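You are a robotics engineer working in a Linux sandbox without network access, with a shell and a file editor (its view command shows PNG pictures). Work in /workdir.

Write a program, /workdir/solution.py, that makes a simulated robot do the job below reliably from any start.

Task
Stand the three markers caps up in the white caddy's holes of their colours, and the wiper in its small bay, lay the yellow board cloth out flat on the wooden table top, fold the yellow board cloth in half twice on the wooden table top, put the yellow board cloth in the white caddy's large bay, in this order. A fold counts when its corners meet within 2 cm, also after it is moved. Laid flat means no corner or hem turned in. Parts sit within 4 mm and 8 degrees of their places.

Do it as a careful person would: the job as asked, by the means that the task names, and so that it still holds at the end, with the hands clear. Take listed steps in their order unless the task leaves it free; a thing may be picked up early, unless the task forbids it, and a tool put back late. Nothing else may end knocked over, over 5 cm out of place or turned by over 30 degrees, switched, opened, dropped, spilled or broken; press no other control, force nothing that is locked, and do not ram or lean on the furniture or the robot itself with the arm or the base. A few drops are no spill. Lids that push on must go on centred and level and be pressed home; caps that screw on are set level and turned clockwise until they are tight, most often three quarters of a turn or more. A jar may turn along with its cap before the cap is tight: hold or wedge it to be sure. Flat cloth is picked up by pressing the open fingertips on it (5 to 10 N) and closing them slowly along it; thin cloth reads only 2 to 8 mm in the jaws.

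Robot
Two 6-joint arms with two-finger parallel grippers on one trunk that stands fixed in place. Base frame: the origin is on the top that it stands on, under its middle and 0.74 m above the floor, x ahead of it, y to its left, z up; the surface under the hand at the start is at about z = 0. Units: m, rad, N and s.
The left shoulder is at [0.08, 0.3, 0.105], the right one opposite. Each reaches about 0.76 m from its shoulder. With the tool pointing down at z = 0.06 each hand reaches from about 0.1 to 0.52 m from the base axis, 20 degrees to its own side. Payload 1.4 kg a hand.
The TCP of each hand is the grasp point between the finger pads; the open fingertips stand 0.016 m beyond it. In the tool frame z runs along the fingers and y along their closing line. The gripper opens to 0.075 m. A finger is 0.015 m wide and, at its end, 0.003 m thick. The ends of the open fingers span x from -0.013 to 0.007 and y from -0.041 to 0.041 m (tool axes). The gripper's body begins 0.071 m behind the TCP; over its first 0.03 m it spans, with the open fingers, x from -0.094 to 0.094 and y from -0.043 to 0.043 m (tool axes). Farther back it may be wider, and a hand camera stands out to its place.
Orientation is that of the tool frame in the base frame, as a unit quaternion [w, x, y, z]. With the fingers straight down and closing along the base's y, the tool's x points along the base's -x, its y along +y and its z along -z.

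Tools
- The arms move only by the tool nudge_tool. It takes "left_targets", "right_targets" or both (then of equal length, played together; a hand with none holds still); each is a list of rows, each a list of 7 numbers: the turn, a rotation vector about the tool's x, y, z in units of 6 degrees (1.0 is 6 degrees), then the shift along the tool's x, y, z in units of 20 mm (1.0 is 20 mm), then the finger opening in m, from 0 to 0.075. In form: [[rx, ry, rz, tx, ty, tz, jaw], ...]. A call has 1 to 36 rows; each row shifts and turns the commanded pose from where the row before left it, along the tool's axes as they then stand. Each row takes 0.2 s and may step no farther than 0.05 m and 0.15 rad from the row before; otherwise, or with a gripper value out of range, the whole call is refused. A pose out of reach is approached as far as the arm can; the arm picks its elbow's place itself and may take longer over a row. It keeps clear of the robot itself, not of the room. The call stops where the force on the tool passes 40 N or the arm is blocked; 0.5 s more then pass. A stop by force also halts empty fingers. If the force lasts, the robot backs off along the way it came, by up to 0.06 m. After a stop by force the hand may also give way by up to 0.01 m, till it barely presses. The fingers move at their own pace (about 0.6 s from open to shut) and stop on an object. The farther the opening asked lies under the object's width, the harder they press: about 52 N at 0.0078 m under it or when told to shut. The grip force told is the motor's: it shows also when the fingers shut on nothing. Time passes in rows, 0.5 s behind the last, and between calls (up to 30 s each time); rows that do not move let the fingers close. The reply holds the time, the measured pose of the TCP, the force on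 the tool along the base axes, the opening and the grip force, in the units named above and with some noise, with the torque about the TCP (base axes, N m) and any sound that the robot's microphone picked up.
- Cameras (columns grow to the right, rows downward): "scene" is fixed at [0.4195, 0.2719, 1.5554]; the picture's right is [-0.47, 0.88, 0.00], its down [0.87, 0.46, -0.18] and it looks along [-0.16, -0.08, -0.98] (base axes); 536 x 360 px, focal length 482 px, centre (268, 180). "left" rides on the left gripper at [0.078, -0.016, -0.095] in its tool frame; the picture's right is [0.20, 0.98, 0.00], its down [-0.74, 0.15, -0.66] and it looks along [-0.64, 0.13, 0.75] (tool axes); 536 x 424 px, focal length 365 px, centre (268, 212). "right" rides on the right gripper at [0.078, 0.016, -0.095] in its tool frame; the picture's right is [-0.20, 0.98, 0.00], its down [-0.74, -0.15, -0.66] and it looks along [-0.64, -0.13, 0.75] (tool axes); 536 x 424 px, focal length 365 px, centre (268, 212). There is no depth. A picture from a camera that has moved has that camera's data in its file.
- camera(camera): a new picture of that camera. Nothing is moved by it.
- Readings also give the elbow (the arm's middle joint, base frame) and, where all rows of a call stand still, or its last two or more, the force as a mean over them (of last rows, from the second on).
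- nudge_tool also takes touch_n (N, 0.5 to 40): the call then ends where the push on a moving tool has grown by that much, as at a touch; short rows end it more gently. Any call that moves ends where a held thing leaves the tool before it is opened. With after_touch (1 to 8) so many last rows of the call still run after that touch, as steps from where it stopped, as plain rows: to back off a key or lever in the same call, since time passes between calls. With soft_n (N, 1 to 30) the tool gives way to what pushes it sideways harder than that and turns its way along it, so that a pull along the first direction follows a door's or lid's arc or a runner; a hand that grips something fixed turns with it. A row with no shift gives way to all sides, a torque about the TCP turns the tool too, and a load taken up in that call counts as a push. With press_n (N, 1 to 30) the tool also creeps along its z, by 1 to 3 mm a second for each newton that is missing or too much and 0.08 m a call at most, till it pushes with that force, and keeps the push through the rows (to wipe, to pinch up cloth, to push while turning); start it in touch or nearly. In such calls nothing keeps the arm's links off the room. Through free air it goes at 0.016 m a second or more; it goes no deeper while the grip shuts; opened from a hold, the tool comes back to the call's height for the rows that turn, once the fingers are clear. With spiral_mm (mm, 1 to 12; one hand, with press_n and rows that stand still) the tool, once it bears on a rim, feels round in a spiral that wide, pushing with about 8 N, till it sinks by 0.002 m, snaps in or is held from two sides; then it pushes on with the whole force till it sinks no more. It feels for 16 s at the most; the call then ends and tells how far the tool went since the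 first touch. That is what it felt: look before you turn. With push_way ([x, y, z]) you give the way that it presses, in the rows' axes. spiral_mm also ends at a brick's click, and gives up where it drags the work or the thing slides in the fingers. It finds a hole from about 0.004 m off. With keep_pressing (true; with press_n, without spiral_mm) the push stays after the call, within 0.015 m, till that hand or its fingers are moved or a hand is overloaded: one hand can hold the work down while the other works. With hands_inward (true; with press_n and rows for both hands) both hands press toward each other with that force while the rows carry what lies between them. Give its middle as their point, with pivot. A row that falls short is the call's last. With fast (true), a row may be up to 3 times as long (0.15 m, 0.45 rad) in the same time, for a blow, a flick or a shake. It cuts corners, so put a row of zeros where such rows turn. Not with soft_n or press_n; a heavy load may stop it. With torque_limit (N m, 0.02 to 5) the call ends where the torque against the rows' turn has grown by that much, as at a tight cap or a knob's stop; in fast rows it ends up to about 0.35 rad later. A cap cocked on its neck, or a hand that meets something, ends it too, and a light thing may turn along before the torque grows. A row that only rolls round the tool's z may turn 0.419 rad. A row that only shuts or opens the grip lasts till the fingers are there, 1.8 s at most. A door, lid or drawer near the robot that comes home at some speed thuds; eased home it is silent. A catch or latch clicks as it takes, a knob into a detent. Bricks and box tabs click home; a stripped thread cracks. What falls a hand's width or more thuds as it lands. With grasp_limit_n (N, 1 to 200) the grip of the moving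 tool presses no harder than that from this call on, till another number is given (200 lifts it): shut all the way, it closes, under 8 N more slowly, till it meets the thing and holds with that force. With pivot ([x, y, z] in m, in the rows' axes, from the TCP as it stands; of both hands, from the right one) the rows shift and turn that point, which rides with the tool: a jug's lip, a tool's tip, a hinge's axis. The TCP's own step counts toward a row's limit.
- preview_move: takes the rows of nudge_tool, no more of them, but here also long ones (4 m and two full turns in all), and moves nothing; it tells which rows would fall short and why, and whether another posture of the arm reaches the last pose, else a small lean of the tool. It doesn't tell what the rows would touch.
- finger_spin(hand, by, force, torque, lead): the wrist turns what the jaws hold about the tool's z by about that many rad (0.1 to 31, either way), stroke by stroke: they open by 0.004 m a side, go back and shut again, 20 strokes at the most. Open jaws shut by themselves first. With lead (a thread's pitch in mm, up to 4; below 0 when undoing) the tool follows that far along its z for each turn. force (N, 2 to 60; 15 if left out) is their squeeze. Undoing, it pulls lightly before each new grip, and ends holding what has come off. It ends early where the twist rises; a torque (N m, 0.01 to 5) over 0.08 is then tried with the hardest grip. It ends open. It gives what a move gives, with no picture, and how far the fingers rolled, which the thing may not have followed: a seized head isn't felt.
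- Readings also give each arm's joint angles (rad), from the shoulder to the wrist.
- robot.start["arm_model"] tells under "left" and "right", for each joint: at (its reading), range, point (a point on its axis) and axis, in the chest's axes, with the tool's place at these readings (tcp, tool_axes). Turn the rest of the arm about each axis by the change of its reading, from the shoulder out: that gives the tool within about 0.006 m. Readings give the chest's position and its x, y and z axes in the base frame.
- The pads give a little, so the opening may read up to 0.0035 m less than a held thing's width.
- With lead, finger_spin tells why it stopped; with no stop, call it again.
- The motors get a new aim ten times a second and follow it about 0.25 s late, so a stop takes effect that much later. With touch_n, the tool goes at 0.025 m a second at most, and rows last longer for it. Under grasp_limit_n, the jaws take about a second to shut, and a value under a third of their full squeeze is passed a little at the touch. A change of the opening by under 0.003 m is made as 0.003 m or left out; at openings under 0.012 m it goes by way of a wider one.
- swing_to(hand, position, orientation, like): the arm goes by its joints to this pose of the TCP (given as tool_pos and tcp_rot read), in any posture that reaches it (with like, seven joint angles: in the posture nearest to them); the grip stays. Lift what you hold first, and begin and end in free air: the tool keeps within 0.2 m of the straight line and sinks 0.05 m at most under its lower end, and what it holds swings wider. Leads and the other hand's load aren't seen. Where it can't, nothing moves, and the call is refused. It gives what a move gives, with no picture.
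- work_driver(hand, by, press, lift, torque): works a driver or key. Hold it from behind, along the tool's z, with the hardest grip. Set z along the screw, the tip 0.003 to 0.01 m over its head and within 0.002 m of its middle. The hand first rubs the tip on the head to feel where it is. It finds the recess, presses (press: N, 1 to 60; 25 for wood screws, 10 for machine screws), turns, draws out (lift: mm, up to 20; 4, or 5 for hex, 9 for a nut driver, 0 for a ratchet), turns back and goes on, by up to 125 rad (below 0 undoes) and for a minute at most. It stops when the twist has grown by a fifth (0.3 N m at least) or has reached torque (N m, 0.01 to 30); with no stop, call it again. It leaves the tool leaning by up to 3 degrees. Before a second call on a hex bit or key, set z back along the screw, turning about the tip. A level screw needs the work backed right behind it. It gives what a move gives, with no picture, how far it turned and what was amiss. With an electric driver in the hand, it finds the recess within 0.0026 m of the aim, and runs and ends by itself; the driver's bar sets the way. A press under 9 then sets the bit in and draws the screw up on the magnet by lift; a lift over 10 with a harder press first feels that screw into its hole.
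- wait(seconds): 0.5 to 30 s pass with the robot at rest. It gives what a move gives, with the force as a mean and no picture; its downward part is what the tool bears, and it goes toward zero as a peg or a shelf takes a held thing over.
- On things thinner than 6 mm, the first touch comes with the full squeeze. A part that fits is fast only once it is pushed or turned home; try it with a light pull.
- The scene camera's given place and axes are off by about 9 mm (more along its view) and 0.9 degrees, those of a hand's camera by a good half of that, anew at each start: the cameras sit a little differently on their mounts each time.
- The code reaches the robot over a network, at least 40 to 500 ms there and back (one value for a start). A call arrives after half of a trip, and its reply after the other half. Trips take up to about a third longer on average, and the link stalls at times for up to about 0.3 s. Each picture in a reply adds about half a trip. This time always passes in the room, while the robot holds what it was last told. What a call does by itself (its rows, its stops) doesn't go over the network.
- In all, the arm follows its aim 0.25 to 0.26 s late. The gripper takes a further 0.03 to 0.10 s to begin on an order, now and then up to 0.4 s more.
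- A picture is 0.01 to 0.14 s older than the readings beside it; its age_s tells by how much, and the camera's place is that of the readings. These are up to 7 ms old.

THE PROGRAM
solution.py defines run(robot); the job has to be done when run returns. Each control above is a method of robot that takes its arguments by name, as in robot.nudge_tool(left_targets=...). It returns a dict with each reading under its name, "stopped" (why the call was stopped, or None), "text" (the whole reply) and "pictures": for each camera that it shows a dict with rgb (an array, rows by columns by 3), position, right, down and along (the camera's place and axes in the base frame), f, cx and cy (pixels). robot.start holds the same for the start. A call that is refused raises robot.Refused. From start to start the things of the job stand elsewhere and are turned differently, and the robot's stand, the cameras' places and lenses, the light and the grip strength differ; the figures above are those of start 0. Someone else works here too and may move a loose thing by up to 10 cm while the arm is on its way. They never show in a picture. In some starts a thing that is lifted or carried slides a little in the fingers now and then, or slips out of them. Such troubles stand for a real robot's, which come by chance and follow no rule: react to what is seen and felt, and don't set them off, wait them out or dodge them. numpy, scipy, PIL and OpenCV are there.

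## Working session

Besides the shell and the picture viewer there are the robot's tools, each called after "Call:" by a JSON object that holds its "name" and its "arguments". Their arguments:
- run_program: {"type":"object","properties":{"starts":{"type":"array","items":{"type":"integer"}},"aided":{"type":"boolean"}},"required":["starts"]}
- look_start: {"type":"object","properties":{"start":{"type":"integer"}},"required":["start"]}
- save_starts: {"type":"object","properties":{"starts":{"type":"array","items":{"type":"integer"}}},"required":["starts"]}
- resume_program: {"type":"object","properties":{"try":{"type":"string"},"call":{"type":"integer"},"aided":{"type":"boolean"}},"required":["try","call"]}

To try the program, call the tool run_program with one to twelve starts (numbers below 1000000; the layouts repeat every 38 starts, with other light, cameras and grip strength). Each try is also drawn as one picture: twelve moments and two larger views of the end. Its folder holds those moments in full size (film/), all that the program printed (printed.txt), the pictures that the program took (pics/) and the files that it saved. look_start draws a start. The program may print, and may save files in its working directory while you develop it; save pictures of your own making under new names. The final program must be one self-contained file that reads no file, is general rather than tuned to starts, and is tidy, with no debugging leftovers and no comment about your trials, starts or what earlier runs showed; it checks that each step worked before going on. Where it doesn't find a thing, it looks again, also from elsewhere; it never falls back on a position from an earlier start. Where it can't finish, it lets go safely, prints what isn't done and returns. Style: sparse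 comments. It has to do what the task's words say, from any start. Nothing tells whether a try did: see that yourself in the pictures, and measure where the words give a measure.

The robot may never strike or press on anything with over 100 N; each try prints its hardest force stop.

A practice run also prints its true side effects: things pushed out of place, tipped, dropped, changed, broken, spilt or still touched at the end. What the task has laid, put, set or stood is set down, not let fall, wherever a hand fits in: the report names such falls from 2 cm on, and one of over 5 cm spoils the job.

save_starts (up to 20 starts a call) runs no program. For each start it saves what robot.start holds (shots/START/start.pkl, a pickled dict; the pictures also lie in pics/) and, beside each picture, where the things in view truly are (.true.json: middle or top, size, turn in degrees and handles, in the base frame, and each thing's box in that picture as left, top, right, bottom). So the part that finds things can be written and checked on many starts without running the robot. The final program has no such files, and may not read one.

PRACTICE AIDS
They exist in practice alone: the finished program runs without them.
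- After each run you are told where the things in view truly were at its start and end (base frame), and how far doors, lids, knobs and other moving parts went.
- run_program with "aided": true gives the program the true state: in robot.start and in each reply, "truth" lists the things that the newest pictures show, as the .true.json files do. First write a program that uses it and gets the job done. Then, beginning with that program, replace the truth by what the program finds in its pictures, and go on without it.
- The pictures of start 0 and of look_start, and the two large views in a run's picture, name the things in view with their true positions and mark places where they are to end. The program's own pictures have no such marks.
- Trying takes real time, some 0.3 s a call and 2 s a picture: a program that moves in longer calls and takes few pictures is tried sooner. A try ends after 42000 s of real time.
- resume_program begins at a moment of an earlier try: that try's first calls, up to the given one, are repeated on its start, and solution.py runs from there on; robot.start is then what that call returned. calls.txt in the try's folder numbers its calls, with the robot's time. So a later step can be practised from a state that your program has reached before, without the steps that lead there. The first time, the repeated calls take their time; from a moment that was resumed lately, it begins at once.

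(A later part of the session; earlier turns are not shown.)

```bash
cd /workdir; cat dev/src/j_cloth.py
```

```text
AHEAD, LEFT = heading(0), heading(np.pi / 2)
HEM_INSET, HEM_LEAN = 0.045, rad(17)
PASSES = 24


def square_at(middle, depth=CLOTH_SIDE, width=CLOTH_SIDE):
    return [middle + AHEAD * x * depth / 2 + LEFT * y * width / 2 for x, y in ((-1, 1), (-1, -1), (1, -1), (1, 1))]


class Cloth:
    """Spreads, folds and stows the cloth."""

    def __init__(self, bench):
        self.bench, self.body, self.hands = bench, bench.body, Hands(bench)
        self.left, self.right = bench.left, bench.right
        self.spot, self.table_edge, self.setbacks = None, None, 0

    def find_spot(self):
        """Picks the free place, before both arms and at the table's far edge, where the cloth is to lie."""
        views = self.hands.look_at({self.left: np.array([0.42, 0.2, 0]), self.right: np.array([0.3, -0.06, 0])})
        bare, ranges = top_view(views, ["wood", "yellow"], 0.0)
        blocked = cv2.morphologyEx(np.uint8((bare < 0.5) & (ranges < 2)), cv2.MORPH_OPEN, np.ones((5, 5), np.uint8)) > 0
        beyond = np.where(blocked & (TABLE.x > 0.35), TABLE.x, 0.5).min(1)
        self.table_edge = float(np.median(beyond[np.abs(TABLE.y[:, 0] - 0.15) < 0.1]))
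        x = self.table_edge - 0.017 - CLOTH_SIDE / 2
        clutter = TABLE.y[blocked & (np.abs(TABLE.x - x) < CLOTH_SIDE / 2) & (TABLE.y < 0.02)]
        self.spot = np.array([x, max(0.1, clutter.max(initial=-1) + 0.012 + CLOTH_SIDE / 2), 0])

    def lay(self, span, turning, aside=0.0):
        """Lets the cloth hang from both hands and draws it over the table's edge onto its spot."""
        hands, left, right, (x, y, _) = self.hands, self.left, self.right, self.spot + aside * LEFT
        start, line = (tips_of(left) + tips_of(right)) / 2, bearing(tips_of(left) - tips_of(right))
        yaws = {arm: yaw_of(arm) + (np.pi / 2 - line) * (arm in turning) for arm in (left, right)}
        out, near = self.table_edge + 0.055, x - CLOTH_SIDE / 2 + 0.018

        def abreast(*middles):
            return {arm: [(middle + sign * LEFT * span / 2, yaws[arm], toward(-sign * LEFT, HEM_LEAN)) for middle in middles]
                    for arm, sign in ((left, 1), (right, -1))}

        halfway = heading((line + np.pi / 2) / 2) * span / 2
        lifts = {arm: [(at_height(start + sign * halfway, 0.16), yaw_of(arm), toward(-sign * unit(halfway), HEM_LEAN))]
                 for arm, sign in ((left, 1), (right, -1))}
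        hands.carry({arm: lifts[arm] + route for arm, route in abreast((0.42, y, 0.34), (out, y, 0.34)).items()}, 0.2)
        hands.carry(abreast((out, y, 0.17), (near + 0.03, y, 0.025), (near, y, 0.012)), 0.2)
        hands.let_go([left, right], 0.03, -0.012 * AHEAD)

    def first_hold(self, outline, way):
        """A grasp on the outline, toward this way but within easy reach and away from the markers."""
        points = outline.points
        reach = np.linalg.norm(points - self.left.base, axis=1)
        flaws = [0.17 - reach, reach - 0.42, points[:, 0] - self.table_edge + 0.03]
        flaws += [0.17 - np.linalg.norm(points[:, :2] - post[:2], axis=1) for post in self.body.posts]
        best = int(np.argmax(points @ way))
        steps = np.abs(wrap(np.arange(len(points)) - best - V["offset"] - 40 * (outline.share > 0.45), len(points)))
        index = int(np.argmin(steps * TABLE.step + 10 * np.maximum(flaws, 0).sum(0)))
        return Grasp(points[index], outline.inward(index), 0.028, 0.007)

    def unfurl(self, outline, way):
        """Hung from any point, the cloth ends in a corner; hung from both of them, in a corner next to that one."""
        hands, left, right, (x, y, _) = self.hands, self.left, self.right, self.spot
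        self.body.park(right)
        hands.scoop({left: self.first_hold(outline, way)})
        top = self.spot + [0.025, 0, 0.56]
        hands.carry({left: [(at_height(tips_of(left), 0.25), yaw_of(left), UPRIGHT), (top, bearing(top - left.base), UPRIGHT)]}, 0.22)
        hands.catch(right, tips_of(left))
        reach, out = heading(rad(80)) * min(distance(tips_of(left), tips_of(right)) - 0.03, 0.3) / 2, self.table_edge + 0.07
        for middles in ([(x + 0.1, y + 0.07, 0.34), (out, y + 0.06, 0.32)], [(out, y + 0.06, 0.16), (x - 0.11, y + 0.08, 0.03)]):
            hands.carry({left: [(middle + reach, 0.0, UPRIGHT) for middle in middles],
                         right: [(middle - reach, rad(80), toward(heading(1.2), rad(25))) for middle in middles]}, 0.2)
        hands.let_go([left])
        third = hands.find_tip(left, np.cross(unit(reach), UP), np.array([x + 0.08, y + 0.04, 0]))
        hem = max(third.edges, key=lambda edge: edge @ (tips_of(right) - third.tip))
        hands.scoop({left: Grasp(third.tip + 0.04 * hem, unit(third.inward - hem * (third.inward @ hem)), 0.021)})
        self.lay(min(distance(tips_of(left), tips_of(right)) + 0.01, CLOTH_SIDE - 0.07), [left], 0.025)

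    def hem_grasps(self, quad, side):
        """Both hands on the near or the far hem, away from its corners so that these stay flat."""
        return {arm: Grasp(quad.on_side(side, sign * HEM_INSET), quad.inward[side], 0.021 if side else V["depth1"],
                           yaw=bearing(sign * quad.along[side]), lean=HEM_LEAN)
                for arm, sign in ((self.left, 1 - side), (self.right, side - 1))}

    def spread(self, outline, quad, turn):
        """Lays the cloth anew from its better hem or, if it is bunched, from scratch."""
        flaws = {side: abs(quad.lengths[side] - CLOTH_SIDE) + quad.dents[side] + 0.01 * (side == 0) for side in (0, 2)}
        side = sorted(flaws, key=flaws.get)[self.setbacks // 2 % 2]
        if quad.share > 0.6 and flaws[side] < 0.07 and self.setbacks < 4:
            self.hands.scoop(self.hem_grasps(quad, side))
            span = max(distance(tips_of(self.left), tips_of(self.right)), min(quad.lengths[side], CLOTH_SIDE) - 2 * HEM_INSET)
            self.lay(span, [self.left, self.right])
        else:
            self.unfurl(outline, heading(rad([0, -50, 40][turn % 3])))

    def fold_over(self, quad, side, grasps, short, z):
        """Lays this side on the opposite one. The hem comes to lie so far beyond the fingertips, which stop short by that."""
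        hands, way, along = self.hands, unit(quad.inward[side] - quad.inward[side - 2]), quad.along[side]
        before = hands.scoop(grasps, z)
        insets = {arm: min((grasp.point - quad.corners[[side, side - 3]]) @ along, key=abs) for arm, grasp in grasps.items()}
        ends = {arm: quad.on_side(side - 2, -inset) - way * short for arm, inset in insets.items()}
        yaws = {arm: yaw_of(arm) for arm in grasps}

        def swing(*places):
            hands.carry({arm: [(grasp.point + (ends[arm] - grasp.point) * share + height * UP, yaws[arm],
                                toward(along * np.sign(insets[arm]), grasp.lean)) for share, height in places]
                         for arm, grasp in grasps.items()}, 0.13)

        swing((0.12, 0.04))
        V["peek"](self, grasps)
        swing((0.27, 0.077), (0.5, 0.1))
        halfway = Outline([hands.look()], z)
        if halfway.left_behind(before, way) > 5e-4:
            swing((0.27, 0.07), (0.1, 0.03), (0.06, 0.011))
            hands.let_go(list(grasps), back=-0.012 * way)
            raise Setback("a layer was left behind")
        for arm, inset in insets.items():
            old, new = (outline.apex(way - along * np.sign(inset)) for outline in (before, halfway))
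            if old is not None and new is not None and distance(old, new) < 0.05:
                ends[arm] += new - old
        swing((0.7, 0.08), (0.95, 0.033), (1.0, 0.011))
        hands.let_go(list(grasps), back=V["sweep"] * way)

    def fold_once(self, quad):
        """Lays the near half on the far half."""
        self.fold_over(quad, 0, self.hem_grasps(quad, 0), 0.016, 0.002)

    def fold_again(self, strip):
        """Lays the left half on the right half."""
        self.body.park(self.right)
        depth = V["depth2"]
        self.fold_over(strip, 3, {self.left: Grasp(strip.on_side(3, V["inset2"]), strip.inward[3], depth, V["gap2"], rad(V["tilt2"]))}, max(depth - 0.009, 0.016), 0.004)

    def stow(self, packet):
        """Draws the folded cloth by its spine over the rim and into the bay."""
        hands, arm = self.hands, self.left
        self.bench.caddy_in(self.bench.look_over(arm, apply(self.bench.caddy, LARGE_BAY), back=0.13))
        bay, across = apply(self.bench.caddy, LARGE_BAY * [1, 1, 0]), self.bench.caddy[:3, 1]
        hands.scoop({arm: Grasp(packet.on_side(3, packet.lengths[3] / 2), packet.inward[3], 0.025, 0.011, rad(9))}, 0.008, 0.01)
        way = across * np.sign(across[1])
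        yaw = yaw_of(arm) + wrap(bearing(way) - bearing(-packet.inward[3]))
        first = (tips_of(arm) + 0.03 * UP - 0.02 * packet.inward[3], yaw_of(arm), UPRIGHT)
        hands.carry({arm: [first] + [(bay + way * s + z * UP, yaw, UPRIGHT) for s, z in ((-0.25, 0.04), (-0.13, 0.06), (-0.03, 0.06))]})
        hands.carry({arm: [(bay + way * s + z * UP, yaw, UPRIGHT) for s, z in ((0.03, 0.04), (0.05, 0.018))]}, 0.08)
        hands.let_go([arm], 0.03)
        return bay

    def is_stowed(self, outline):
        inside = apply(inverse(self.bench.caddy), outline.points) - LARGE_BAY
        return outline.share > 0.18 and np.abs(inside[:, :2]).max() < BAY_HALF + 0.008

    def set_down(self):
        """Draws whatever is still held onto the table and takes the hands off it."""
        arms = [self.left, self.right]
        high = [arm for arm in arms if holds_cloth(arm) and tips_of(arm)[2] > 0.07]
        with suppress(Setback):
            if len(high) == 1:
                self.body.park(self.right if self.left in high else self.left)
        with suppress(Setback):
            if high:
                middle = np.mean([tips_of(arm) for arm in high], 0)
                places = {arm: self.spot + 0.8 * at_height(tips_of(arm) - middle, 0) for arm in high}
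                self.hands.carry({arm: [(at_height(place, middle[2]), yaw_of(arm), UPRIGHT),
                                        (at_height(place - 0.1 * AHEAD, 0.04), yaw_of(arm), UPRIGHT)] for arm, place in places.items()})
        with suppress(Setback):
            self.hands.let_go(arms)

    def put_away(self, looks=(), folds=0):
        """Measures the cloth, takes the step that its shape calls for, and so on till it lies folded in the bay."""
        half, unfurled = CLOTH_SIDE / 2, 0
        if self.spot is None:
            self.find_spot()
        for _ in range(PASSES):
            try:
                outline = self.hands.measure(looks, (0.002, 0.004, 0.008)[folds], -0.1 if folds else 0.08)
                quad = outline.quad(AHEAD)
                looks = square_at(self.spot - 0.03 * AHEAD, 0.23, 0.26)
                if folds == 2 and self.is_stowed(outline):
                    return
                if folds == 2 and quad.measures(half, half, 0.03, 0.025) and self.setbacks < 4:
                    looks = [self.stow(quad)]
                elif folds and quad.measures(half, CLOTH_SIDE, 0.025, 0.025) and self.setbacks < 4:
                    self.fold_again(quad)
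                    folds, looks = 2, [quad.corners[2] - 0.07 * AHEAD + 0.04 * LEFT]
                elif self.is_flat(quad) and self.is_handy(quad):
                    self.fold_once(quad)
                    folds, looks = 1, list(quad.corners[2:] - 0.08 * AHEAD)
                else:
                    folds, unfurled = 0, unfurled + 1
                    self.spread(outline, quad, unfurled - 1)
                self.setbacks = 0
            except Setback:
                self.setbacks += 1
                self.set_down()
        raise Failed("the cloth could not be folded and put away")

    def is_flat(self, quad):
        return quad.measures(CLOTH_SIDE, CLOTH_SIDE, 0.02, 0.016) and quad.share > 0.92 and quad.blunts.max() < 0.012

    def is_handy(self, quad):
        xs = quad.corners[:, 0]
        return np.abs(quad.corners - square_at(self.spot)).max() < 0.055 and xs.min() > 0.172 and xs.max() < self.table_edge + 0.005
```

```bash
cd /workdir; cat dev/src/i_hands.py; cat dev/exp_tmp.py dev/exp_w1.py dev/exp_s2.py
```

```text
FINGER_END = np.array([0.003, 0, TIP])
UPRIGHT = STILL = np.zeros(3)
WRIST_TURN = rad(102)
V = dict(offset=0, sweep=0.012, depth2=0.031, gap2=0.005, tilt2=5, inset2=0.06, depth1=0.015, peek=lambda *a: None)


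def tips_of(arm):
    return apply(arm.pose, FINGER_END)


def tilt_of(arm):
    """The turn that takes an upright hand to this one the shortest way."""
    fingers = arm.pose[:3, 2]
    return unit(np.cross(-UP, fingers)) * np.arccos(np.clip(-fingers[2], -1, 1))


def yaw_of(arm):
    return bearing(-rot(-tilt_of(arm)) @ arm.pose[:3, 0])


def toward(way, angle):
    """The tilt that swings the fingertips this way."""
    return np.cross(way, UP) * angle


def with_tips_at(point, axes):
    return frame(point - axes @ FINGER_END, axes)


def holds_cloth(arm):
    return arm.jaw == 0 and arm.width > 0.0009 and arm.squeeze > 4


def hanging_tip(view, line):
    """Where the lowest point of the hanging cloth is seen, as far off as this upright line, and how wide the cloth looks
    just above it; or None. Cloth seen at a glancing angle is as pale as wood, so only what is above the horizon counts."""
    camera = view.camera
    way, rays = at_height(line - camera.position, 0), camera.rays(np.dstack(np.indices(view.clear.shape)[::-1]))
    points = camera.position + rays * (way @ way / np.maximum(rays @ way, 1e-6))[..., None]
    aside = (points - line) @ np.cross(UP, unit(way))
    zone = (view.clear > 0.5) & (np.abs(aside) < 0.13) & (points[..., 2] > camera.position[2] - 0.004)
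    labels, count = ndimage.label(zone & (view.likeness("yellowish") > 0.5))
    cloth = (labels > 0) & (np.bincount(labels[view.likeness("yellow") > 0.5], minlength=count + 1)[labels] >= 30)
    if not cloth.any():
        return None
    points, aside = points[cloth], aside[cloth]
    lowest = points[:, 2].argmin()
    band = (np.abs(points[:, 2] - points[lowest, 2] - 0.018) < 0.002) & (np.abs(aside - aside[lowest]) < 0.04)
    return points[lowest], np.ptp(aside[band]) if band.any() else 0.0


def edge_on(sights):
    """The yaw along which a flap looks narrowest, from ways that it was seen along and its widths."""
    yaws = rad(np.arange(0, 180, 5))
    shapes = np.abs(np.sin(yaws[:, None] - [bearing(way) for _, way, _ in sights])) + 0.15
    return yaws[np.argmax(shapes @ [width for *_, width in sights] / np.linalg.norm(shapes, axis=1))]


class Grasp:
    """Where to take the cloth: across a point of its outline, closing along the way inward. One fingertip comes down
    on the table, a gap before the outline, the other one so deep on the cloth. With no yaw given it may close askew."""

    def __init__(self, point, inward, depth, gap=0.005, tilt=rad(5), yaw=None, lean=0.0):
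        self.point, self.inward, self.yaw, self.lean = point, inward, yaw, lean
        self.jaw, self.gap, self.tilt = depth + gap, gap, tilt

    def poses(self, arm):
        out, is_free = unit(self.point - arm.base), self.yaw is None
        wanted = bearing(out) if is_free else self.yaw
        options = (product((0, 15, -15, 30, -30, 45, -45), (0, 5, -5, 10, -10, 15, 20, 25, -15, -20), (0, 2.5), (0, 180)) if is_free
                   else product([0], range(0, 25, 4), (0, 2.5), [0]))
        for turn, lean, ease, flip in rad(sorted(options, key=lambda option: np.abs(option) @ [1.5, 1.2, 4, 0.1])):
            inward = rot(turn * UP) @ self.inward
            yaw = wanted + wrap(bearing(inward) + np.pi / 2 - wanted, np.pi) + flip
            tilt = self.tilt - ease - rad(2) * (inward @ out)
            axes = rot(toward(inward, tilt)) @ pointing(UP, yaw, self.lean + lean)[:3, :3]
            yield with_tips_at(self.point - inward * self.gap + axes[:, 1] * np.sign(axes[:, 1] @ inward) * self.jaw / 2, axes)


class Hands:
    """Looks at, pinches and carries cloth."""

    def __init__(self, bench):
        self.bench, self.body = bench, bench.body
        self.left, self.right = bench.left, bench.right

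    def postures(self, arm, rows):
        """Joint readings for rows of fingertip position, yaw and tilt, leaning outward by as little more as it takes."""
        route, lean = [arm.joints], 0.0
        for row in rows:
            out, axes = unit(at_height(row, 0) - arm.base), rot(row[4:]) @ pointing(UP, row[3])[:3, :3]
            for lean in np.arange(max(lean - rad(7.5), 0), rad(116), rad(2.5)):
                joints = arm.solve(with_tips_at(row[:3], rot(toward(out, lean)) @ axes), route[-1], 0.06)
                if joints is not None:
                    break
            else:
                raise Setback(f"the {arm.side} hand cannot reach {np.round(row[:3], 2)}")
            route.append(joints)
        return route

    def carry(self, routes, speed=0.15):
        """Moves the fingertips in straight lines through each arm's list of (point, yaw, tilt)."""
        stops = {arm: np.array([np.hstack(stop) for stop in [(tips_of(arm), yaw_of(arm), tilt_of(arm))] + route])
                 for arm, route in routes.items()}
        counts = np.max([np.linalg.norm(np.diff(rows[:, :3], axis=0), axis=1) for rows in stops.values()], 0) // 0.03 + 1
        joints = {}
        for arm, rows in stops.items():
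            out = np.array([bearing(row[:3] - arm.base) for row in rows])
            rows[:, 3] = out + wrap(rows[:, 3] - out)
            rows[1:, 3] = np.clip(rows[:, 3], out - WRIST_TURN, out + WRIST_TURN)[1:]
            joints[arm] = self.postures(arm, np.concatenate([np.linspace(a, b, int(count) + 1)[1:]
                                                             for a, b, count in zip(rows, rows[1:], counts)]))
        holding, done = [arm for arm in routes if holds_cloth(arm)], 0
        for _ in range(3):
            stopped = self.body.follow({arm: route[min(done + 1, len(route) - 1):] for arm, route in joints.items()}, speed)
            if not all(map(holds_cloth, holding)):
                raise Setback("the cloth slipped out")
            if not stopped:
                return
            done = int(np.argmin(sum(np.linalg.norm(np.subtract(route, arm.joints), axis=1) for arm, route in joints.items())))
        raise Setback(stopped)

    def shift(self, arms, step):
        self.carry({arm: [(tips_of(arm) + step, yaw_of(arm), tilt_of(arm))] for arm in arms})

    def let_go(self, arms, jaw=0.04, back=STILL):
        """Opens the jaws and lifts the hands. Moving back meanwhile gives a hem room to spring flat."""
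        for arm in arms:
            arm.jaw = jaw
        if back.any():
            self.body.play({arm: [shifted(arm.read_pose, back * share) for share in (0.4, 0.8, 1, 1)] for arm in arms}, [0, 0.45, 0.8, 1])
        else:
            self.body.grip({arm: jaw for arm in arms})
        self.shift(arms, 0.05 * UP + back)

    def scoop(self, grasps, z=0.002, follow=0.0):
        """Takes the cloth; a hand that has closed on nothing tries again, a little deeper.
        Returns the outline as the scene camera saw it just before."""
        missed, before = grasps, None
        for _ in range(3):
            poses = self.hover(missed, z)
            before = before or Outline([self.look()], z)
            self.pinch(missed, poses, follow)
            missed = {arm: grasp for arm, grasp in grasps.items() if not holds_cloth(arm)}
            if not missed:
                return before
            for grasp in missed.values():
                grasp.jaw += 0.004
        raise Setback("the fingers closed on nothing")

    def hover(self, grasps, z):
        """Brings the open hands over their grasps and looks where the outline is. Returns the poses to press in."""
        poses, hovers = {}, {}
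        for arm, grasp in grasps.items():
            for pose in grasp.poses(arm):
                hovers[arm] = arm.solve(shifted(pose, 0.028 * UP), margin=0.04)
                if hovers[arm] is not None and arm.solve(pose, hovers[arm]) is not None:
                    poses[arm], arm.jaw = pose, grasp.jaw
                    break
            else:
                raise Setback(f"the {arm.side} hand cannot reach the cloth")
        self.body.travel(hovers)
        for arm, grasp in grasps.items():
            point = Outline([self.look(arm)], z).edge(grasp.point, grasp.inward)
            if point is None:
                raise Setback("the cloth has moved")
            poses[arm], grasp.point = shifted(poses[arm], point - grasp.point), point
        return poses

    def pinch(self, grasps, poses, follow):
        """Presses the open fingertips down, closes them slowly, following inward meanwhile if asked, and lifts them a little."""
        body = self.body
        body.glide({arm: [shifted(pose, 0.01 * UP), shifted(pose, -0.003 * UP)] for arm, pose in poses.items()}, 0.07)
        press = dict(press_n=6, push_way=unit(sum(-pose[2, :3] for pose in poses.values())).tolist())
        body.grip({arm: arm.jaw for arm in poses}, 2, **press)
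        for arm, grasp in grasps.items():
            grasp.point = at_height(tips_of(arm), 0) + grasp.inward * ((grasp.point - tips_of(arm)) @ grasp.inward)
        shares = np.arange(1, 5) / 4 if follow else np.ones(1)
        stopped = body.play({arm: [shifted(arm.read_pose, grasp.inward * share * follow) for share in shares]
                             for arm, grasp in grasps.items()}, np.r_[1 - 0.8 * shares[:-1], 0], **press)
        for _ in range(3):
            stopped = stopped and body.grip({arm: 0.0 for arm in poses}, 2, **press)
        # Pressing leaves the aim far under the table top; a call of its own brings it back.
        lift = ((0.012, 0), (0.024, 0.002), (0.034, 0.007))
        body.play({arm: [shifted(arm.read_pose, height * UP + slack * grasp.inward * (not follow)) for height, slack in lift]
                   for arm, grasp in grasps.items()})

    def catch(self, arm, top):
        """Takes the lowest corner of the cloth that hangs from this point, with the jaws along its faces."""
        tip, out, sights, jammed = top - 0.35 * UP, bearing(top - arm.base), {}, np.inf
        arm.jaw = JAW_OPEN
        for count, turn in enumerate(rad([-25, 10, 45, 10] * 4)):
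            self.body.travel({arm: arm.within_reach(pointing(tip - 0.125 * heading(out + turn) + 0.025 * UP, out + turn, rad(75)))})
            view = self.look(arm)
            eye, seen, miss = view.camera.position, hanging_tip(view, tip), np.inf
            if seen is None or seen[0][2] < eye[2]:
                tip = tip + 0.07 * UP if seen is None else seen[0] - 0.04 * UP
            else:
                sights[turn] = (eye, unit(seen[0] - eye), seen[1])
                tip, miss = crossing([sight[:2] for sight in sights.values()]) if len(sights) > 1 else (seen[0], np.inf)
            tip = np.clip(tip, top - [0.12, 0.12, 0.42], top + [0.12, 0.12, -0.2])
            if len(sights) == 3 and miss < 0.006 + 0.0006 * count:
                yaws = [yaw for yaw in out + rad(np.arange(-45, 56, 5)) if abs(yaw - jammed) > 0.6]
                yaws.sort(key=lambda yaw, best=edge_on(sights.values()): abs(wrap(yaw - best, np.pi)))
                yaw = self.close_on(arm, tip, yaws)
                if holds_cloth(arm):
                    return
                sights, jammed = {}, yaw
        raise Setback("the hanging corner was not caught")

    def close_on(self, arm, tip, yaws):
        """Shuts the jaws on the hanging tip along the first yaw within reach, and returns that. Unless they hold it flat, they let go."""
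        for yaw in yaws:
            axes = pointing(UP, yaw, rad(80))[:3, :3]
            grasp, back = (frame(tip - axes @ [0.005, 0, offset], axes) for offset in (0.002, 0.1))
            postures = [arm.solve(pose, margin=0.06) for pose in (grasp, back)]
            if all(joints is not None and self.body.gap(self.left.joints, joints) > ARM_GAP for joints in postures):
                self.body.travel({arm: back})
                self.body.go(arm, grasp, speed=0.08)
                self.body.play({arm: [arm.read_pose] * 4}, [0.75, 0.5, 0.25, 0])
                if not holds_cloth(arm) or arm.width > 0.0045:
                    self.body.grip({arm: JAW_OPEN})
                    self.body.go(arm, back)
                return yaw
        raise Setback("the hanging corner is out of reach")

    def look(self, arm=None):
        view = self.bench.look(arm)
        for other in (self.left, self.right):
            if other is not arm:
                view.hide(other.skeleton(other.joints), 0.055)
        return view

    def viewpoint(self, arm, point):
        """Joint readings that have the point in the upper half of the picture, clear of the fingers."""
        out, near = bearing(point - arm.base), 0.215 - distance(point[:2], arm.base[:2])
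        yaw = out - np.sign(arm.base[1]) * rad(75) * (near > 0)
        for lean in rad(np.arange(0, 60, 3)):
            pose = pointing(0.125 * UP, yaw, lean)
            eye = pose @ arm.mount
            ray = eye[:3, :3] @ [0, -0.28, 1]
            pose = shifted(pose, at_height(point - eye[:3, 3] + ray * eye[2, 3] / ray[2], 0) + max(near, 0) * heading(out))
            joints = arm.solve(pose, margin=0.04)
            if joints is not None:
                return joints
        raise Setback(f"the {arm.side} hand cannot look at {np.round(point, 2)}")

    def look_at(self, points):
        """A view of each arm's point."""
        postures = {arm: self.viewpoint(arm, point) for arm, point in points.items()}
        if len(points) > 1 and self.body.gap(postures[self.left], postures[self.right]) < ARM_GAP:
            return [view for arm in points for view in self.look_at({arm: points[arm]})]
        for arm in points:
            arm.jaw = JAW_OPEN
        self.body.travel(postures)
        return [self.look(arm) for arm in points]

    def look_around(self, points, divide=0.08):
        """Views of all the points, each by the arm on its side of the divide."""
        queues = {self.left: [p for p in points if p[1] > divide], self.right: [p for p in points if p[1] <= divide]}
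        views = []
        while any(queues.values()):
            views += self.look_at({arm: queue.pop(0) for arm, queue in queues.items() if queue})
        return views

    def measure(self, points, z=0.002, divide=0.08):
        """The cloth's whole outline. The looks begin at these points."""
        views, visited = self.look_around(points, divide), list(points)
        if not views or not Outline(views).found:
            self.look()
            self.bench.views = self.bench.views[:1]
            visited.append(self.bench.search("cloth", cloth_middle, ["yellow"]))
            views += self.look_around(visited[-1:], divide)
        for _ in range(5):
            outline = Outline(views, z)
            blind = outline.points[outline.ranges > 0.4]
            novelty = np.linalg.norm(blind[:, None] - visited, axis=2).min(1)
            if len(blind) < 12 or novelty.max() < 0.05:
                break
            visited.append(blind[np.argsort(novelty)[len(blind) * 3 // 4]])
            views += self.look_around(visited[-1:], divide)
        return Outline(views, z)

    def find_tip(self, arm, way, near):
        """The corner of the cloth that reaches farthest this way."""
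        views = []
        for _ in range(5):
            views += self.look_at({arm: near})
            outline = Outline(views)
            corner = outline.tip(way)
            if corner is not None and distance(corner.tip, near) < 0.05:
                return corner
            near = outline.points[np.argmax(outline.points @ way)] if outline.found else near - 0.08 * way
        raise Setback("no corner was found")
import random, os
random.seed(os.urandom(8))
c = random.choice
def variant(cls, name, **options):
    f = getattr(cls, name)
    def g(self, *a):
        new = {k: c(v) for k, v in options.items()}; V.update(new); log('VARIANT', name, new)
        return f(self, *a)
    setattr(cls, name, g)
variant(Cloth, 'unfurl', offset=[0, 0, -40])
variant(Cloth, 'fold_once', sweep=[0, 0.012, 0.02], depth1=[0.012, 0.015])
variant(Cloth, 'fold_again', sweep=[0, 0.02, 0.035], depth2=[0.015, 0.02, 0.025, 0.031], gap2=[0.005, 0.009], tilt2=[7, 11], inset2=[0.06, 0.08])
V['peek'] = lambda s, grasps: ([s.bench.look(arm) for arm in grasps], T(s.bench, 'lifted'))
_stow = Cloth.stow
def stow(self, packet):
    if self.body.reply['clock'] < 0:
        log('  redo'); self.setbacks = 4; raise Setback('redo')
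    return _stow(self, packet)
Cloth.stow = stow
_measure = Hands.measure
def measure(self, *a):
    if self.body.reply['clock'] > 760: raise Failed('time')
    return _measure(self, *a)
Hands.measure = measure
run = guarded(run)
def wiper_test(robot):
    cloth, (held,) = resume(robot, '053_start38', 135); bench = cloth.bench; parts = Parts(bench); body, arm = bench.body, bench.left
    def told(tag):
        bench.look(arm); tr = {t['name']: t for t in body.truth}; w, c = tr.get('orange board wiper'), tr.get('white caddy')
        log('  WIPER', tag, w and (w['centre'], w['yaw']), c and (c['centre'], c['yaw']))
    _lower = parts.lower
    def lower(goal, force=6):
        r = _lower(goal, force)
        if r > 0.008 and arm.width > 0.03:
            told('stopped')
            body.grip({arm: 0.0}, 2, press_n=5, spiral_mm=4, push_way=(-arm.pose[2, :3]).tolist()); log(body.reply['text'][:400])
            told('spiral'); r = arm.position[2] - goal[2, 3]
            body.go(arm, shifted(arm.pose, 0.035 * UP)); told('lifted')
            COUNT['n'] = COUNT.get('n', 0) + 1
            if COUNT['n'] == 4: raise Failed('enough')
            return 1
        if arm.width > 0.03: told('in'); body.go(arm, shifted(arm.pose, 0.02 * UP)); return 1
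        return r
    parts.lower = lower
    with suppress(Failed): parts.seat_wiper(held)
def cloth_test(robot):
    cloth, a = resume(robot, '053_start37', 143)
    cloth.put_away()
run = guarded(lambda robot: (wiper_test if robot.start['clock'] > 260 else cloth_test)(robot))
import random, os
random.seed(os.urandom(8))
c = random.choice
def variant(cls, name, **options):
    f = getattr(cls, name)
    def g(self, *a):
        new = {k: c(v) for k, v in options.items()}; V.update(new); log('VARIANT', name, new)
        return f(self, *a)
    setattr(cls, name, g)
variant(Cloth, 'unfurl', offset=[0, 0, -40])
variant(Cloth, 'fold_once', sweep=[0, 0.012, 0.02], depth1=[0.012, 0.015])
variant(Cloth, 'fold_again', sweep=[0, 0.02, 0.035], depth2=[0.015, 0.02, 0.025, 0.031], gap2=[0.005, 0.009], tilt2=[7, 11], inset2=[0.06, 0.08])
V['peek'] = lambda s, grasps: ([s.bench.look(arm) for arm in grasps], T(s.bench, 'lifted'))
_stow = Cloth.stow
def stow(self, packet):
    if self.body.reply['clock'] < 520:
        log('  redo'); self.setbacks = 4; raise Setback('redo')
    return _stow(self, packet)
Cloth.stow = stow
_measure = Hands.measure
def measure(self, *a):
    if self.body.reply['clock'] > 760: raise Failed('time')
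    return _measure(self, *a)
Hands.measure = measure
run = guarded(run)
```

Call:
{"name": "resume_program", "arguments": {"try": "053_start38", "call": 139, "aided": true}}

```text
start 38: the program ran to its end; ended at 408 s after 50 calls; force stops 0; side effects: board wiper is still touched; board green marker is still touched; board blue marker is still touched; picture: runs/054_start38/film.png
truly, at the start (base frame, m): red board marker middle [0.282, 0.277, 0.01], turned 80.0 degrees; green board marker middle [0.368, 0.357, 0.01], turned 111.0 degrees; blue board marker middle [0.403, 0.426, 0.01], turned 84.0 degrees; orange board wiper middle [0.375, 0.5, 0.015], turned 173.0 degrees; yellow board cloth middle [0.189, 0.436, 0.018], its own corners [[0.189, 0.353, 0.001], [0.083, 0.466, 0.002], [0.147, 0.486, 0.019], [0.291, 0.414, 0.001]], 29% lying open; wooden table top top [0.151, 0.035, 0.0], turned 90.0 degrees; white caddy's large bay top [0.36, 0.665, 0.005], turned 90.0 degrees; blue t-shirt middle [0.267, -0.162, 0.025], its own corners (two of the hem, then the upper outer ends) [[0.353, -0.161, 0.002], [0.269, -0.129, 0.014], [0.29, -0.261, 0.001], [0.283, -0.088, 0.001]], the middle of its top edge [0.201, -0.249, 0.003], 19% lying open; folded blue t-shirt middle [0.315, -0.532, 0.031], turned 91.0 degrees; folded blue t-shirt middle [0.307, -0.537, 0.01], turned 89.0 degrees; white caddy middle [0.303, 0.665, 0.025], turned 90.0 degrees
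truly, at the end (base frame, m): red board marker middle [0.173, 0.603, 0.072], turned 33.0 degrees; green board marker middle [0.169, 0.664, 0.072], turned -7.0 degrees; blue board marker middle [0.171, 0.727, 0.072], turned -9.0 degrees; orange board wiper middle [0.224, 0.651, 0.044], turned -88.0 degrees; yellow board cloth middle [0.189, 0.436, 0.018], its own corners [[0.189, 0.353, 0.001], [0.083, 0.466, 0.002], [0.147, 0.486, 0.019], [0.291, 0.414, 0.001]], 29% lying open; wooden table top top [0.151, 0.035, 0.0], turned 90.0 degrees; white caddy's large bay top [0.36, 0.664, 0.005], turned 90.0 degrees; white caddy middle [0.304, 0.664, 0.025], turned 90.0 degrees; blue t-shirt middle [0.267, -0.162, 0.025], its own corners (two of the hem, then the upper outer ends) [[0.353, -0.161, 0.002], [0.269, -0.129, 0.014], [0.29, -0.261, 0.001], [0.283, -0.088, 0.001]], the middle of its top edge [0.201, -0.249, 0.003], 19% lying open; folded blue t-shirt middle [0.315, -0.532, 0.031], turned 91.0 degrees; folded blue t-shirt middle [0.307, -0.537, 0.01], turned 89.0 degrees
```

Call:
{"name": "resume_program", "arguments": {"try": "053_start37", "call": 146, "aided": true}}

```text
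start 37: the program ran to its end; ended at 821 s after 392 calls; force stops 0; side effects: none; picture: runs/055_start37/film.png
truly, at the start (base frame, m): red board marker middle [0.412, 0.387, 0.01], turned 87.0 degrees; green board marker middle [0.342, 0.31, 0.01], turned 66.0 degrees; blue board marker middle [0.383, 0.433, 0.01], turned 93.0 degrees; orange board wiper middle [0.352, 0.502, 0.015], turned -164.0 degrees; yellow board cloth middle [0.189, 0.436, 0.018], its own corners [[0.189, 0.353, 0.001], [0.083, 0.466, 0.002], [0.147, 0.486, 0.019], [0.291, 0.414, 0.001]], 29% lying open; wooden table top top [0.151, 0.035, 0.0], turned 90.0 degrees; white caddy's large bay top [0.36, 0.665, 0.005], turned 90.0 degrees; blue t-shirt middle [0.267, -0.162, 0.025], its own corners (two of the hem, then the upper outer ends) [[0.353, -0.161, 0.002], [0.269, -0.129, 0.014], [0.29, -0.261, 0.001], [0.283, -0.088, 0.001]], the middle of its top edge [0.201, -0.249, 0.003], 19% lying open; folded blue t-shirt middle [0.315, -0.532, 0.031], turned 91.0 degrees; folded blue t-shirt middle [0.307, -0.537, 0.01], turned 89.0 degrees; white caddy middle [0.303, 0.665, 0.025], turned 90.0 degrees
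truly, at the end (base frame, m): green board marker middle [0.174, 0.665, 0.072], turned 9.0 degrees; blue board marker middle [0.174, 0.725, 0.072], turned 6.0 degrees; orange board wiper middle [0.23, 0.665, 0.02], turned -90.0 degrees; yellow board cloth middle [0.269, 0.206, 0.004], its own corners [[0.45, 0.313, 0.006], [0.169, 0.267, 0.011], [0.225, 0.03, 0.003], [0.223, 0.291, 0.004]], 49% lying open; wooden table top top [0.151, 0.035, 0.0], turned 90.0 degrees; white caddy's large bay top [0.361, 0.665, 0.005], turned 90.0 degrees; blue t-shirt middle [0.267, -0.162, 0.025], its own corners (two of the hem, then the upper outer ends) [[0.353, -0.161, 0.002], [0.269, -0.129, 0.014], [0.29, -0.261, 0.001], [0.283, -0.088, 0.001]], the middle of its top edge [0.201, -0.249, 0.003], 19% lying open; white caddy middle [0.305, 0.665, 0.025], turned 90.0 degrees
Traceback (most recent call last):
  File "solution.py", line 1983, in run
    try: f(robot)
         ~^^^^^^^
  File "solution.py", line 2118, in <lambda>
    run = guarded(lambda robot: (wiper_test if robot.start['clock'] > 260 else cloth_test)(robot))
                                ~~~~~~~~~~~~~~~~~~~~~~~~~~~~~~~~~~~~~~~~~~~~~~~~~~~~~~~~~~^^^^^^^
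  File "solution.py", line 2117, in cloth_test
    cloth.put_away()
    ~~~~~~~~~~~~~~^^
  File "solution.py", line 2022, in g
    try: r = f(self, *a, **k)
             ~^^^^^^^^^^^^^^^
  File "solution.py", line 1879, in put_away
    outline = self.hands.measure(looks, (0.002, 0.004, 0.008)[folds], -0.1 if folds else 0.08)
  File "solution.py", line 2091, in measure
    if self.body.reply['clock'] > 760: raise Failed('time')
                                       ^^^^^^^^^^^^^^^^^^^^
<run_path>.Failed: time
```

```bash
cd /workdir; cat dev/src/g_parts.py
```

```text
MARKER_GRIP, MARKER_LEAN, WIPER_LEAN = 0.097, rad(20), rad(14)
SIDEWAYS = np.array([-0.7, 0.5, 1.5, 1.0, 0.4, 1.3])


def marker_grasp(marker, along=MARKER_GRIP, flip=0.0, lean=MARKER_LEAN):
    return marker @ pointing([along, 0, MARKER_RADIUS], np.pi + flip, lean)


def upright(foot, held, yaw):
    """The tool pose, pointing along yaw, that stands the held marker on this spot."""
    axes = pointing(foot, yaw + np.pi, MARKER_LEAN - np.pi / 2)[:3, :3]
    tilt = np.cross(axes @ held[:3, 0], UP)
    axes = rot(unit(tilt) * np.arcsin(np.linalg.norm(tilt))) @ axes
    return frame(foot - axes @ held[:3, 3], axes)


def wiper_grasp(wiper):
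    return wiper @ pointing([-0.01, 0, 0.031], 0.0, WIPER_LEAN)


def above(pose, *heights):
    return [shifted(pose, height * UP) for height in heights]


class Parts:
    """Puts the markers and the wiper into the caddy with the left hand."""

    def __init__(self, bench):
        self.bench, self.body, self.arm = bench, bench.body, bench.left
        self.taken_at = None

    def lower(self, goal, force=6):
        """Goes to the goal unless something is in the way; tells how far above it the tool stopped."""
        self.body.go(self.arm, goal, speed=0.04, touch_n=force)
        return self.arm.position[2] - goal[2, 3]

    def take(self, grasp, width):
        self.body.settle(self.arm, shifted(grasp, 0.02 * UP), 0.002, 2)
        if self.lower(grasp) > 0.006:
            raise Setback("something is in the way")
        self.body.grip({self.arm: 0.0})
        self.taken_at = self.arm.pose
        if abs(self.arm.width - width) > 0.0045:
            raise Setback("the grip missed")

    def release(self, jaw):
        self.body.grip({self.arm: min(jaw, JAW_OPEN)})
        self.arm.load, self.taken_at = np.zeros((0, 3)), None

    def put_back(self):
        """Sets whatever is still held down where it came from."""
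        arm = self.arm
        if self.taken_at is not None and arm.width > 0.008:
            with suppress(Setback):
                if distance(arm.position, self.taken_at[:3, 3]) > 0.02:
                    self.body.travel({arm: shifted(self.taken_at, 0.05 * UP)})
                    self.lower(self.taken_at)
        self.release(max(arm.width + 0.018, 0.036))

    def repeat(self, name, move, is_done):
        for _ in range(6):
            try:
                move()
                if is_done():
                    return
            except Setback:
                self.put_back()
            self.bench.views = []
            self.bench.look()
        raise Failed(f"the {name} could not be put in its place")

    def find_marker(self, colour):
        bench = self.bench
        marker = bench.search(f"{colour} marker", lambda view: rough_marker(view, colour, bench.caddy), [colour])
        self.arm.jaw = JAW_OPEN
        view = bench.look_over(self.arm, apply(marker, [MARKER_LENGTH / 2, 0, 0]))
        return lying(partial(rough_marker, view, colour, bench.caddy), partial(fit_marker, view, colour))

    def take_marker(self, colour, marker, *how):
        """Returns the marker's pose in the hand."""
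        arm = self.arm
        arm.jaw = 0.036
        self.body.go(arm, *above(marker_grasp(marker, *how), 0.07, 0.028))
        fit = fit_marker(self.bench.look(arm), colour, marker, NEARBY)
        if fit.share < 0.55:
            raise Setback("the marker has moved")
        self.take(marker_grasp(fit.pose, *how), 2 * MARKER_RADIUS)
        held = inverse(arm.pose) @ fit.pose
        axis = unit(held[:3, 0] * [1, 0, 1])
        arm.load = held[None, :3, 3]
        return frame(held[:3, 3] * [1, 0, 1], np.c_[axis, [0, 1, 0], np.cross(axis, [0, 1, 0])])

    def free_places(self):
        """Poses on the bare table in which a marker is easy to take, the roomiest first."""
        self.bench.look()
        room = np.float32(ndimage.distance_transform_edt(top_view(self.bench.views[:2], ["wood"], 0.0)[0] > 0.5) * TABLE.step)
        axis = np.outer(np.linspace(0, MARKER_LENGTH, 8), [1, 0, 0])
        places = [flat_frame(*(self.arm.base + reach * heading(angle) + MARKER_GRIP * heading(angle + turn))[:2], angle + turn + np.pi, MARKER_RADIUS)
                  for turn in rad([0, 35, -35, 75, -75]) for angle in rad(np.arange(20, -61, -10)) for reach in (0.25, 0.29)]
        return sorted(places, key=lambda place: -min(sample(room, TABLE.to_cells(apply(place, axis))).min(), 0.04))

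    def move_marker(self, colour, marker):
        """Lays a marker that lies awkwardly down again where it is easy to take."""
        arm, places = self.arm, self.free_places()
        for lean, along, flip in product(rad([0, 15, -15, 30]), (0.067, 0.04, 0.1, 0.02), (0, np.pi)):
            if self.body.allows(arm, above(marker_grasp(marker, along, flip, lean), 0.07, 0.0)):
                goals = (marker_grasp(place, along, flip, lean) for place in places)
                goal = next((goal for goal in goals if arm.solve(shifted(goal, 0.05 * UP), margin=0.1) is not None), None)
                if goal is not None:
                    self.take_marker(colour, marker, along, flip, lean)
                    self.taken_at = goal
                    self.put_back()
                    self.bench.look_over(arm, goal[:3, 3])
                    return
        raise Setback("the marker cannot be reached")

    def pick_marker(self, colour):
        marker = self.find_marker(colour)
        if not self.body.allows(self.arm, above(marker_grasp(marker), 0.07, 0.0)):
            self.move_marker(colour, marker)
            marker = self.find_marker(colour)
        return self.take_marker(colour, marker)

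    def hole_approach(self, hole, held):
        """The way to point, and the joint readings over the hole, that leave the wrist the most room."""
        arm, options = self.arm, []
        square = bearing(self.bench.caddy[:3, 0])
        seed = SIDEWAYS + np.eye(6)[0] * bearing(hole - arm.base) * arm.axes[0, 2]
        for turn in rad(np.arange(-24, 49, 4)):
            ends = [arm.solve(upright(at_height(hole, z), held, square + turn), seed) for z in (0.11, 0.0, BLOCK_TOP + 0.025)]
            if all(joints is not None for joints in ends):
                room = min(np.minimum(ends - arm.limits[:, 0], arm.limits[:, 1] - ends).min(), 0.4)
                options.append((room - 0.4 * abs(turn), square + turn, ends[-1]))
        if not options:
            raise Setback("a hole is out of reach")
        return max(options, key=lambda option: option[0])[1:]

    def insert_marker(self, colour, held):
        bench, arm = self.bench, self.arm
        hole = HOLES[bench.hole_colours.index(colour)]
        yaw, joints = self.hole_approach(apply(bench.caddy, hole), held)
        self.body.travel({arm: joints})
        for _ in range(8):
            view = bench.look(arm)
            fit, caddy = held_marker(view, colour, held), bench.caddy_in(view)
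            if arm.width < 0.012 or caddy is None:
                break
            held, mouth = fit.pose, apply(caddy, hole)
            arm.load = held[None, :3, 3]
            goal = upright(mouth + UP * 0.007, held, yaw)
            if self.body.miss(arm, goal) > 0.0017 or abs(arm.position[2] - goal[2, 3]) > 0.005:
                self.body.settle(arm, goal)
            elif self.lower(shifted(goal, -UP * (BLOCK_TOP + 0.005)), 5) > 0.012:
                self.body.go(arm, shifted(goal, UP * 0.008), speed=0.06)
            else:
                self.release(0.046)
                self.body.posts.append(at_height(mouth, MARKER_LENGTH + BAY_FLOOR))
                self.body.go(arm, shifted(arm.pose, UP * 0.07))
                return
        raise Setback("the marker did not go in")

    def caddy_views(self, point):
        """Views of a point of the caddy: from where the hand is, then from two places before it."""
        yield self.bench.look(self.arm)
        self.arm.jaw = JAW_OPEN
        for turn in (0.0, -0.5):
            way = bearing(apply(self.bench.caddy, point) - self.arm.base) + turn
            yield self.bench.look_over(self.arm, apply(self.bench.caddy, point) - 0.13 * heading(way), way)

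    def marker_stands(self, colour):
        foot = at_height(HOLES[self.bench.hole_colours.index(colour)], BAY_FLOOR)
        for view in self.caddy_views(foot):
            guess = self.bench.caddy @ frame(foot, rot([0, -np.pi / 2, 0]))
            fit = fit_marker(view, colour, guess, [0, 0.05, 0.05, 0.003, 0.005, 0.005])
            if fit.count >= 20 and sample(view.likeness(colour), view.camera.project(apply(fit.pose, [[CAP_MIDDLE, 0, 0]]))) > 0.5:
                return True
        return False

    def stand_marker(self, colour):
        self.repeat(f"{colour} marker", lambda: self.insert_marker(colour, self.pick_marker(colour)), lambda: self.marker_stands(colour))

    def pick_wiper(self):
        """Returns the wiper's pose in the hand."""
        bench, arm = self.bench, self.arm
        wiper = bench.search("wiper", rough_wiper, ["orange"])
        arm.jaw = JAW_OPEN
        out = bearing(wiper[:3, 3] - arm.base)
        view = bench.look_over(arm, wiper[:3, 3], out + wrap(bearing(wiper[:3, 0]) - out, np.pi))
        wiper = lying(partial(rough_wiper, view), partial(fit_wiper, view))
        wiper = wiper @ flat_frame(0, 0, np.pi * (wiper[:3, 0] @ heading(out) < 0))
        arm.jaw = 0.057
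        self.body.go(arm, shifted(wiper_grasp(wiper), 0.03 * UP))
        fit = fit_wiper(bench.look(arm), wiper, NEARBY)
        if fit.share < 0.55:
            raise Setback("the wiper has moved")
        self.take(wiper_grasp(fit.pose), 2 * WIPER_HALF[1] - 0.002)
        held = inverse(arm.pose) @ fit.pose
        arm.load = apply(held, [[-WIPER_HALF[0], 0, 0], [WIPER_HALF[0], 0, 0]])
        return frame(held[:3, 3] * [1, 0, 1], pointing(UP, 0, WIPER_LEAN)[:3, :3].T)

    def seat_wiper(self, held):
        bench, arm, caddy = self.bench, self.arm, self.bench.caddy
        out = bearing(apply(caddy, SMALL_BAY) - arm.base) - bearing(caddy[:3, 0])
        seat = flat_frame(*SMALL_BAY[:2], np.sign(wrap(out)) * np.pi / 2, BAY_FLOOR)

        def over(height, aside=0.0):
            return caddy @ shifted(seat, [aside, 0, height]) @ inverse(held)

        self.body.go(arm, arm.within_reach(shifted(arm.pose, 0.06 * UP), arm.joints), arm.within_reach(over(0.05, 0.06)))
        self.body.go(arm, over(0.032, 0.006), speed=0.1)
        for attempt in range(10):
            view = bench.look(arm)
            if arm.width < 0.03:
                break
            held = fit_wiper(view, held, [0.01, 0.08, 0.01, 0.008, 0.002, 0.004], view.tool_camera).pose
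            seen = bench.caddy_in(view)
            caddy = caddy if seen is None else seen
            goal = over(0.017)
            if self.body.miss(arm, goal) > (0.0016, 0.0026)[attempt % 3 == 2] or abs(arm.position[2] - goal[2, 3]) > 0.005:
                self.body.settle(arm, goal, 0.0013, 2)
            elif self.lower(over(-0.003)) > 0.008:
                self.body.go(arm, shifted(goal, UP * 0.008), speed=0.06)
            else:
                self.release(arm.width + 0.009)
                self.press_home(over(WIPER_TOP - apply(inverse(held), FINGERTIP)[2]))
                self.body.go(arm, arm.within_reach(over(0.04, 0.05)))
                return
        raise Setback("the wiper did not go in")

    def press_home(self, touch):
        """Feels for the wiper's back with the fingertips, and rubs it to and fro if it stands proud."""
        arm = self.arm
        self.body.go(arm, shifted(touch, 0.016 * UP), speed=0.05)
        self.body.grip({arm: 0.024})
        if self.lower(shifted(touch, -0.002 * UP), 5) > 0.006:
            self.body.play({arm: [arm.read_pose @ frame([0, 0.005 * k, 0], np.eye(3)) for k in (1, 2, 1, 0, -1, -2, -1, 0)]}, press_n=4)
        is_proud = arm.position[2] - touch[2, 3] > 0.004
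        self.body.go(arm, shifted(arm.pose, 0.03 * UP), speed=0.08)
        if is_proud:
            raise Setback("the wiper stands proud")

    def wiper_sits(self):
        for view in self.caddy_views(SMALL_BAY):
            caddy = self.bench.caddy_in(view)
            if caddy is not None:
                seat = caddy @ flat_frame(*SMALL_BAY[:2], np.pi / 2, BAY_FLOOR)
                fit = fit_wiper(view, seat, [0.05, 0.05, 0.05, 0.004, 0.004, 0.004])
                if fit.count >= 20 and distance(fit.pose[:3, 3], seat[:3, 3]) < 0.007:
                    return True
        return False

    def stow_wiper(self):
        self.repeat("wiper", lambda: self.seat_wiper(self.pick_wiper()), self.wiper_sits)
```

```bash
cd /workdir; ls runs | tail -5; grep -n "WIPER\|spiral\|felt\|sank" runs/054_start38/log.txt | cut -c1-420 | head -40
```

```text
053_start42
053_start43
053_start44
054_start38
055_start37
20:  WIPER stopped ([0.231, 0.664, 0.03], -90.0) ([0.304, 0.665, 0.025], 90.0)
21:146 t317.4 l2 [223.  652.3  47.4] w41.0 g51 f7 roll-1.7 {'press_n': 5, 'spiral_mm': 4, 'push_way': [0.26370553369633976, -0.007428365492177445, 0.9645746269128392]}  
35:  WIPER spiral ([0.23, 0.664, 0.03], -88.0) ([0.304, 0.665, 0.025], 90.0)
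38:  WIPER lifted ([0.222, 0.646, 0.045], -88.0) ([0.304, 0.664, 0.025], 90.0)
55:  WIPER stopped ([0.23, 0.659, 0.031], -90.0) ([0.304, 0.664, 0.025], 90.0)
56:158 t350.2 l2 [225.7 649.1  49.9] w41.0 g52 f6 roll-0.5 {'press_n': 5, 'spiral_mm': 4, 'push_way': [0.26246780284471516, -0.02409464141614857, 0.9646398813675993]}  
70:  WIPER spiral ([0.232, 0.662, 0.033], -89.0) ([0.304, 0.664, 0.025], 90.0)
73:  WIPER lifted ([0.225, 0.646, 0.046], -89.0) ([0.304, 0.664, 0.025], 90.0)
90:  WIPER stopped ([0.23, 0.661, 0.031], -89.0) ([0.304, 0.664, 0.025], 90.0)
91:170 t373.0 l2 [223.9 656.   43.5] w41.0 g52 f0 roll1.2 {'press_n': 5, 'spiral_mm': 4, 'push_way': [0.26666864681808283, -0.018784169964623516, 0.9636052032668534]} stopped in row 2 (left hand): it sank and bears again, or is held from 
105:  WIPER spiral ([0.231, 0.665, 0.025], -89.0) ([0.304, 0.664, 0.025], 90.0)
108:  WIPER lifted ([0.229, 0.663, 0.053], -89.0) ([0.304, 0.664, 0.025], 90.0)
125:  WIPER stopped ([0.231, 0.663, 0.03], -89.0) ([0.304, 0.664, 0.025], 90.0)
126:182 t404.9 l2 [224.6 652.1  46.6] w41.0 g52 f6 roll-1.4 {'press_n': 5, 'spiral_mm': 4, 'push_way': [0.2713430400213651, -0.02013685615337754, 0.9622720310059013]}  
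140:  WIPER spiral ([0.232, 0.663, 0.03], -88.0) ([0.304, 0.664, 0.025], 90.0)
143:  WIPER lifted ([0.224, 0.651, 0.044], -88.0) ([0.304, 0.664, 0.025], 90.0)
```

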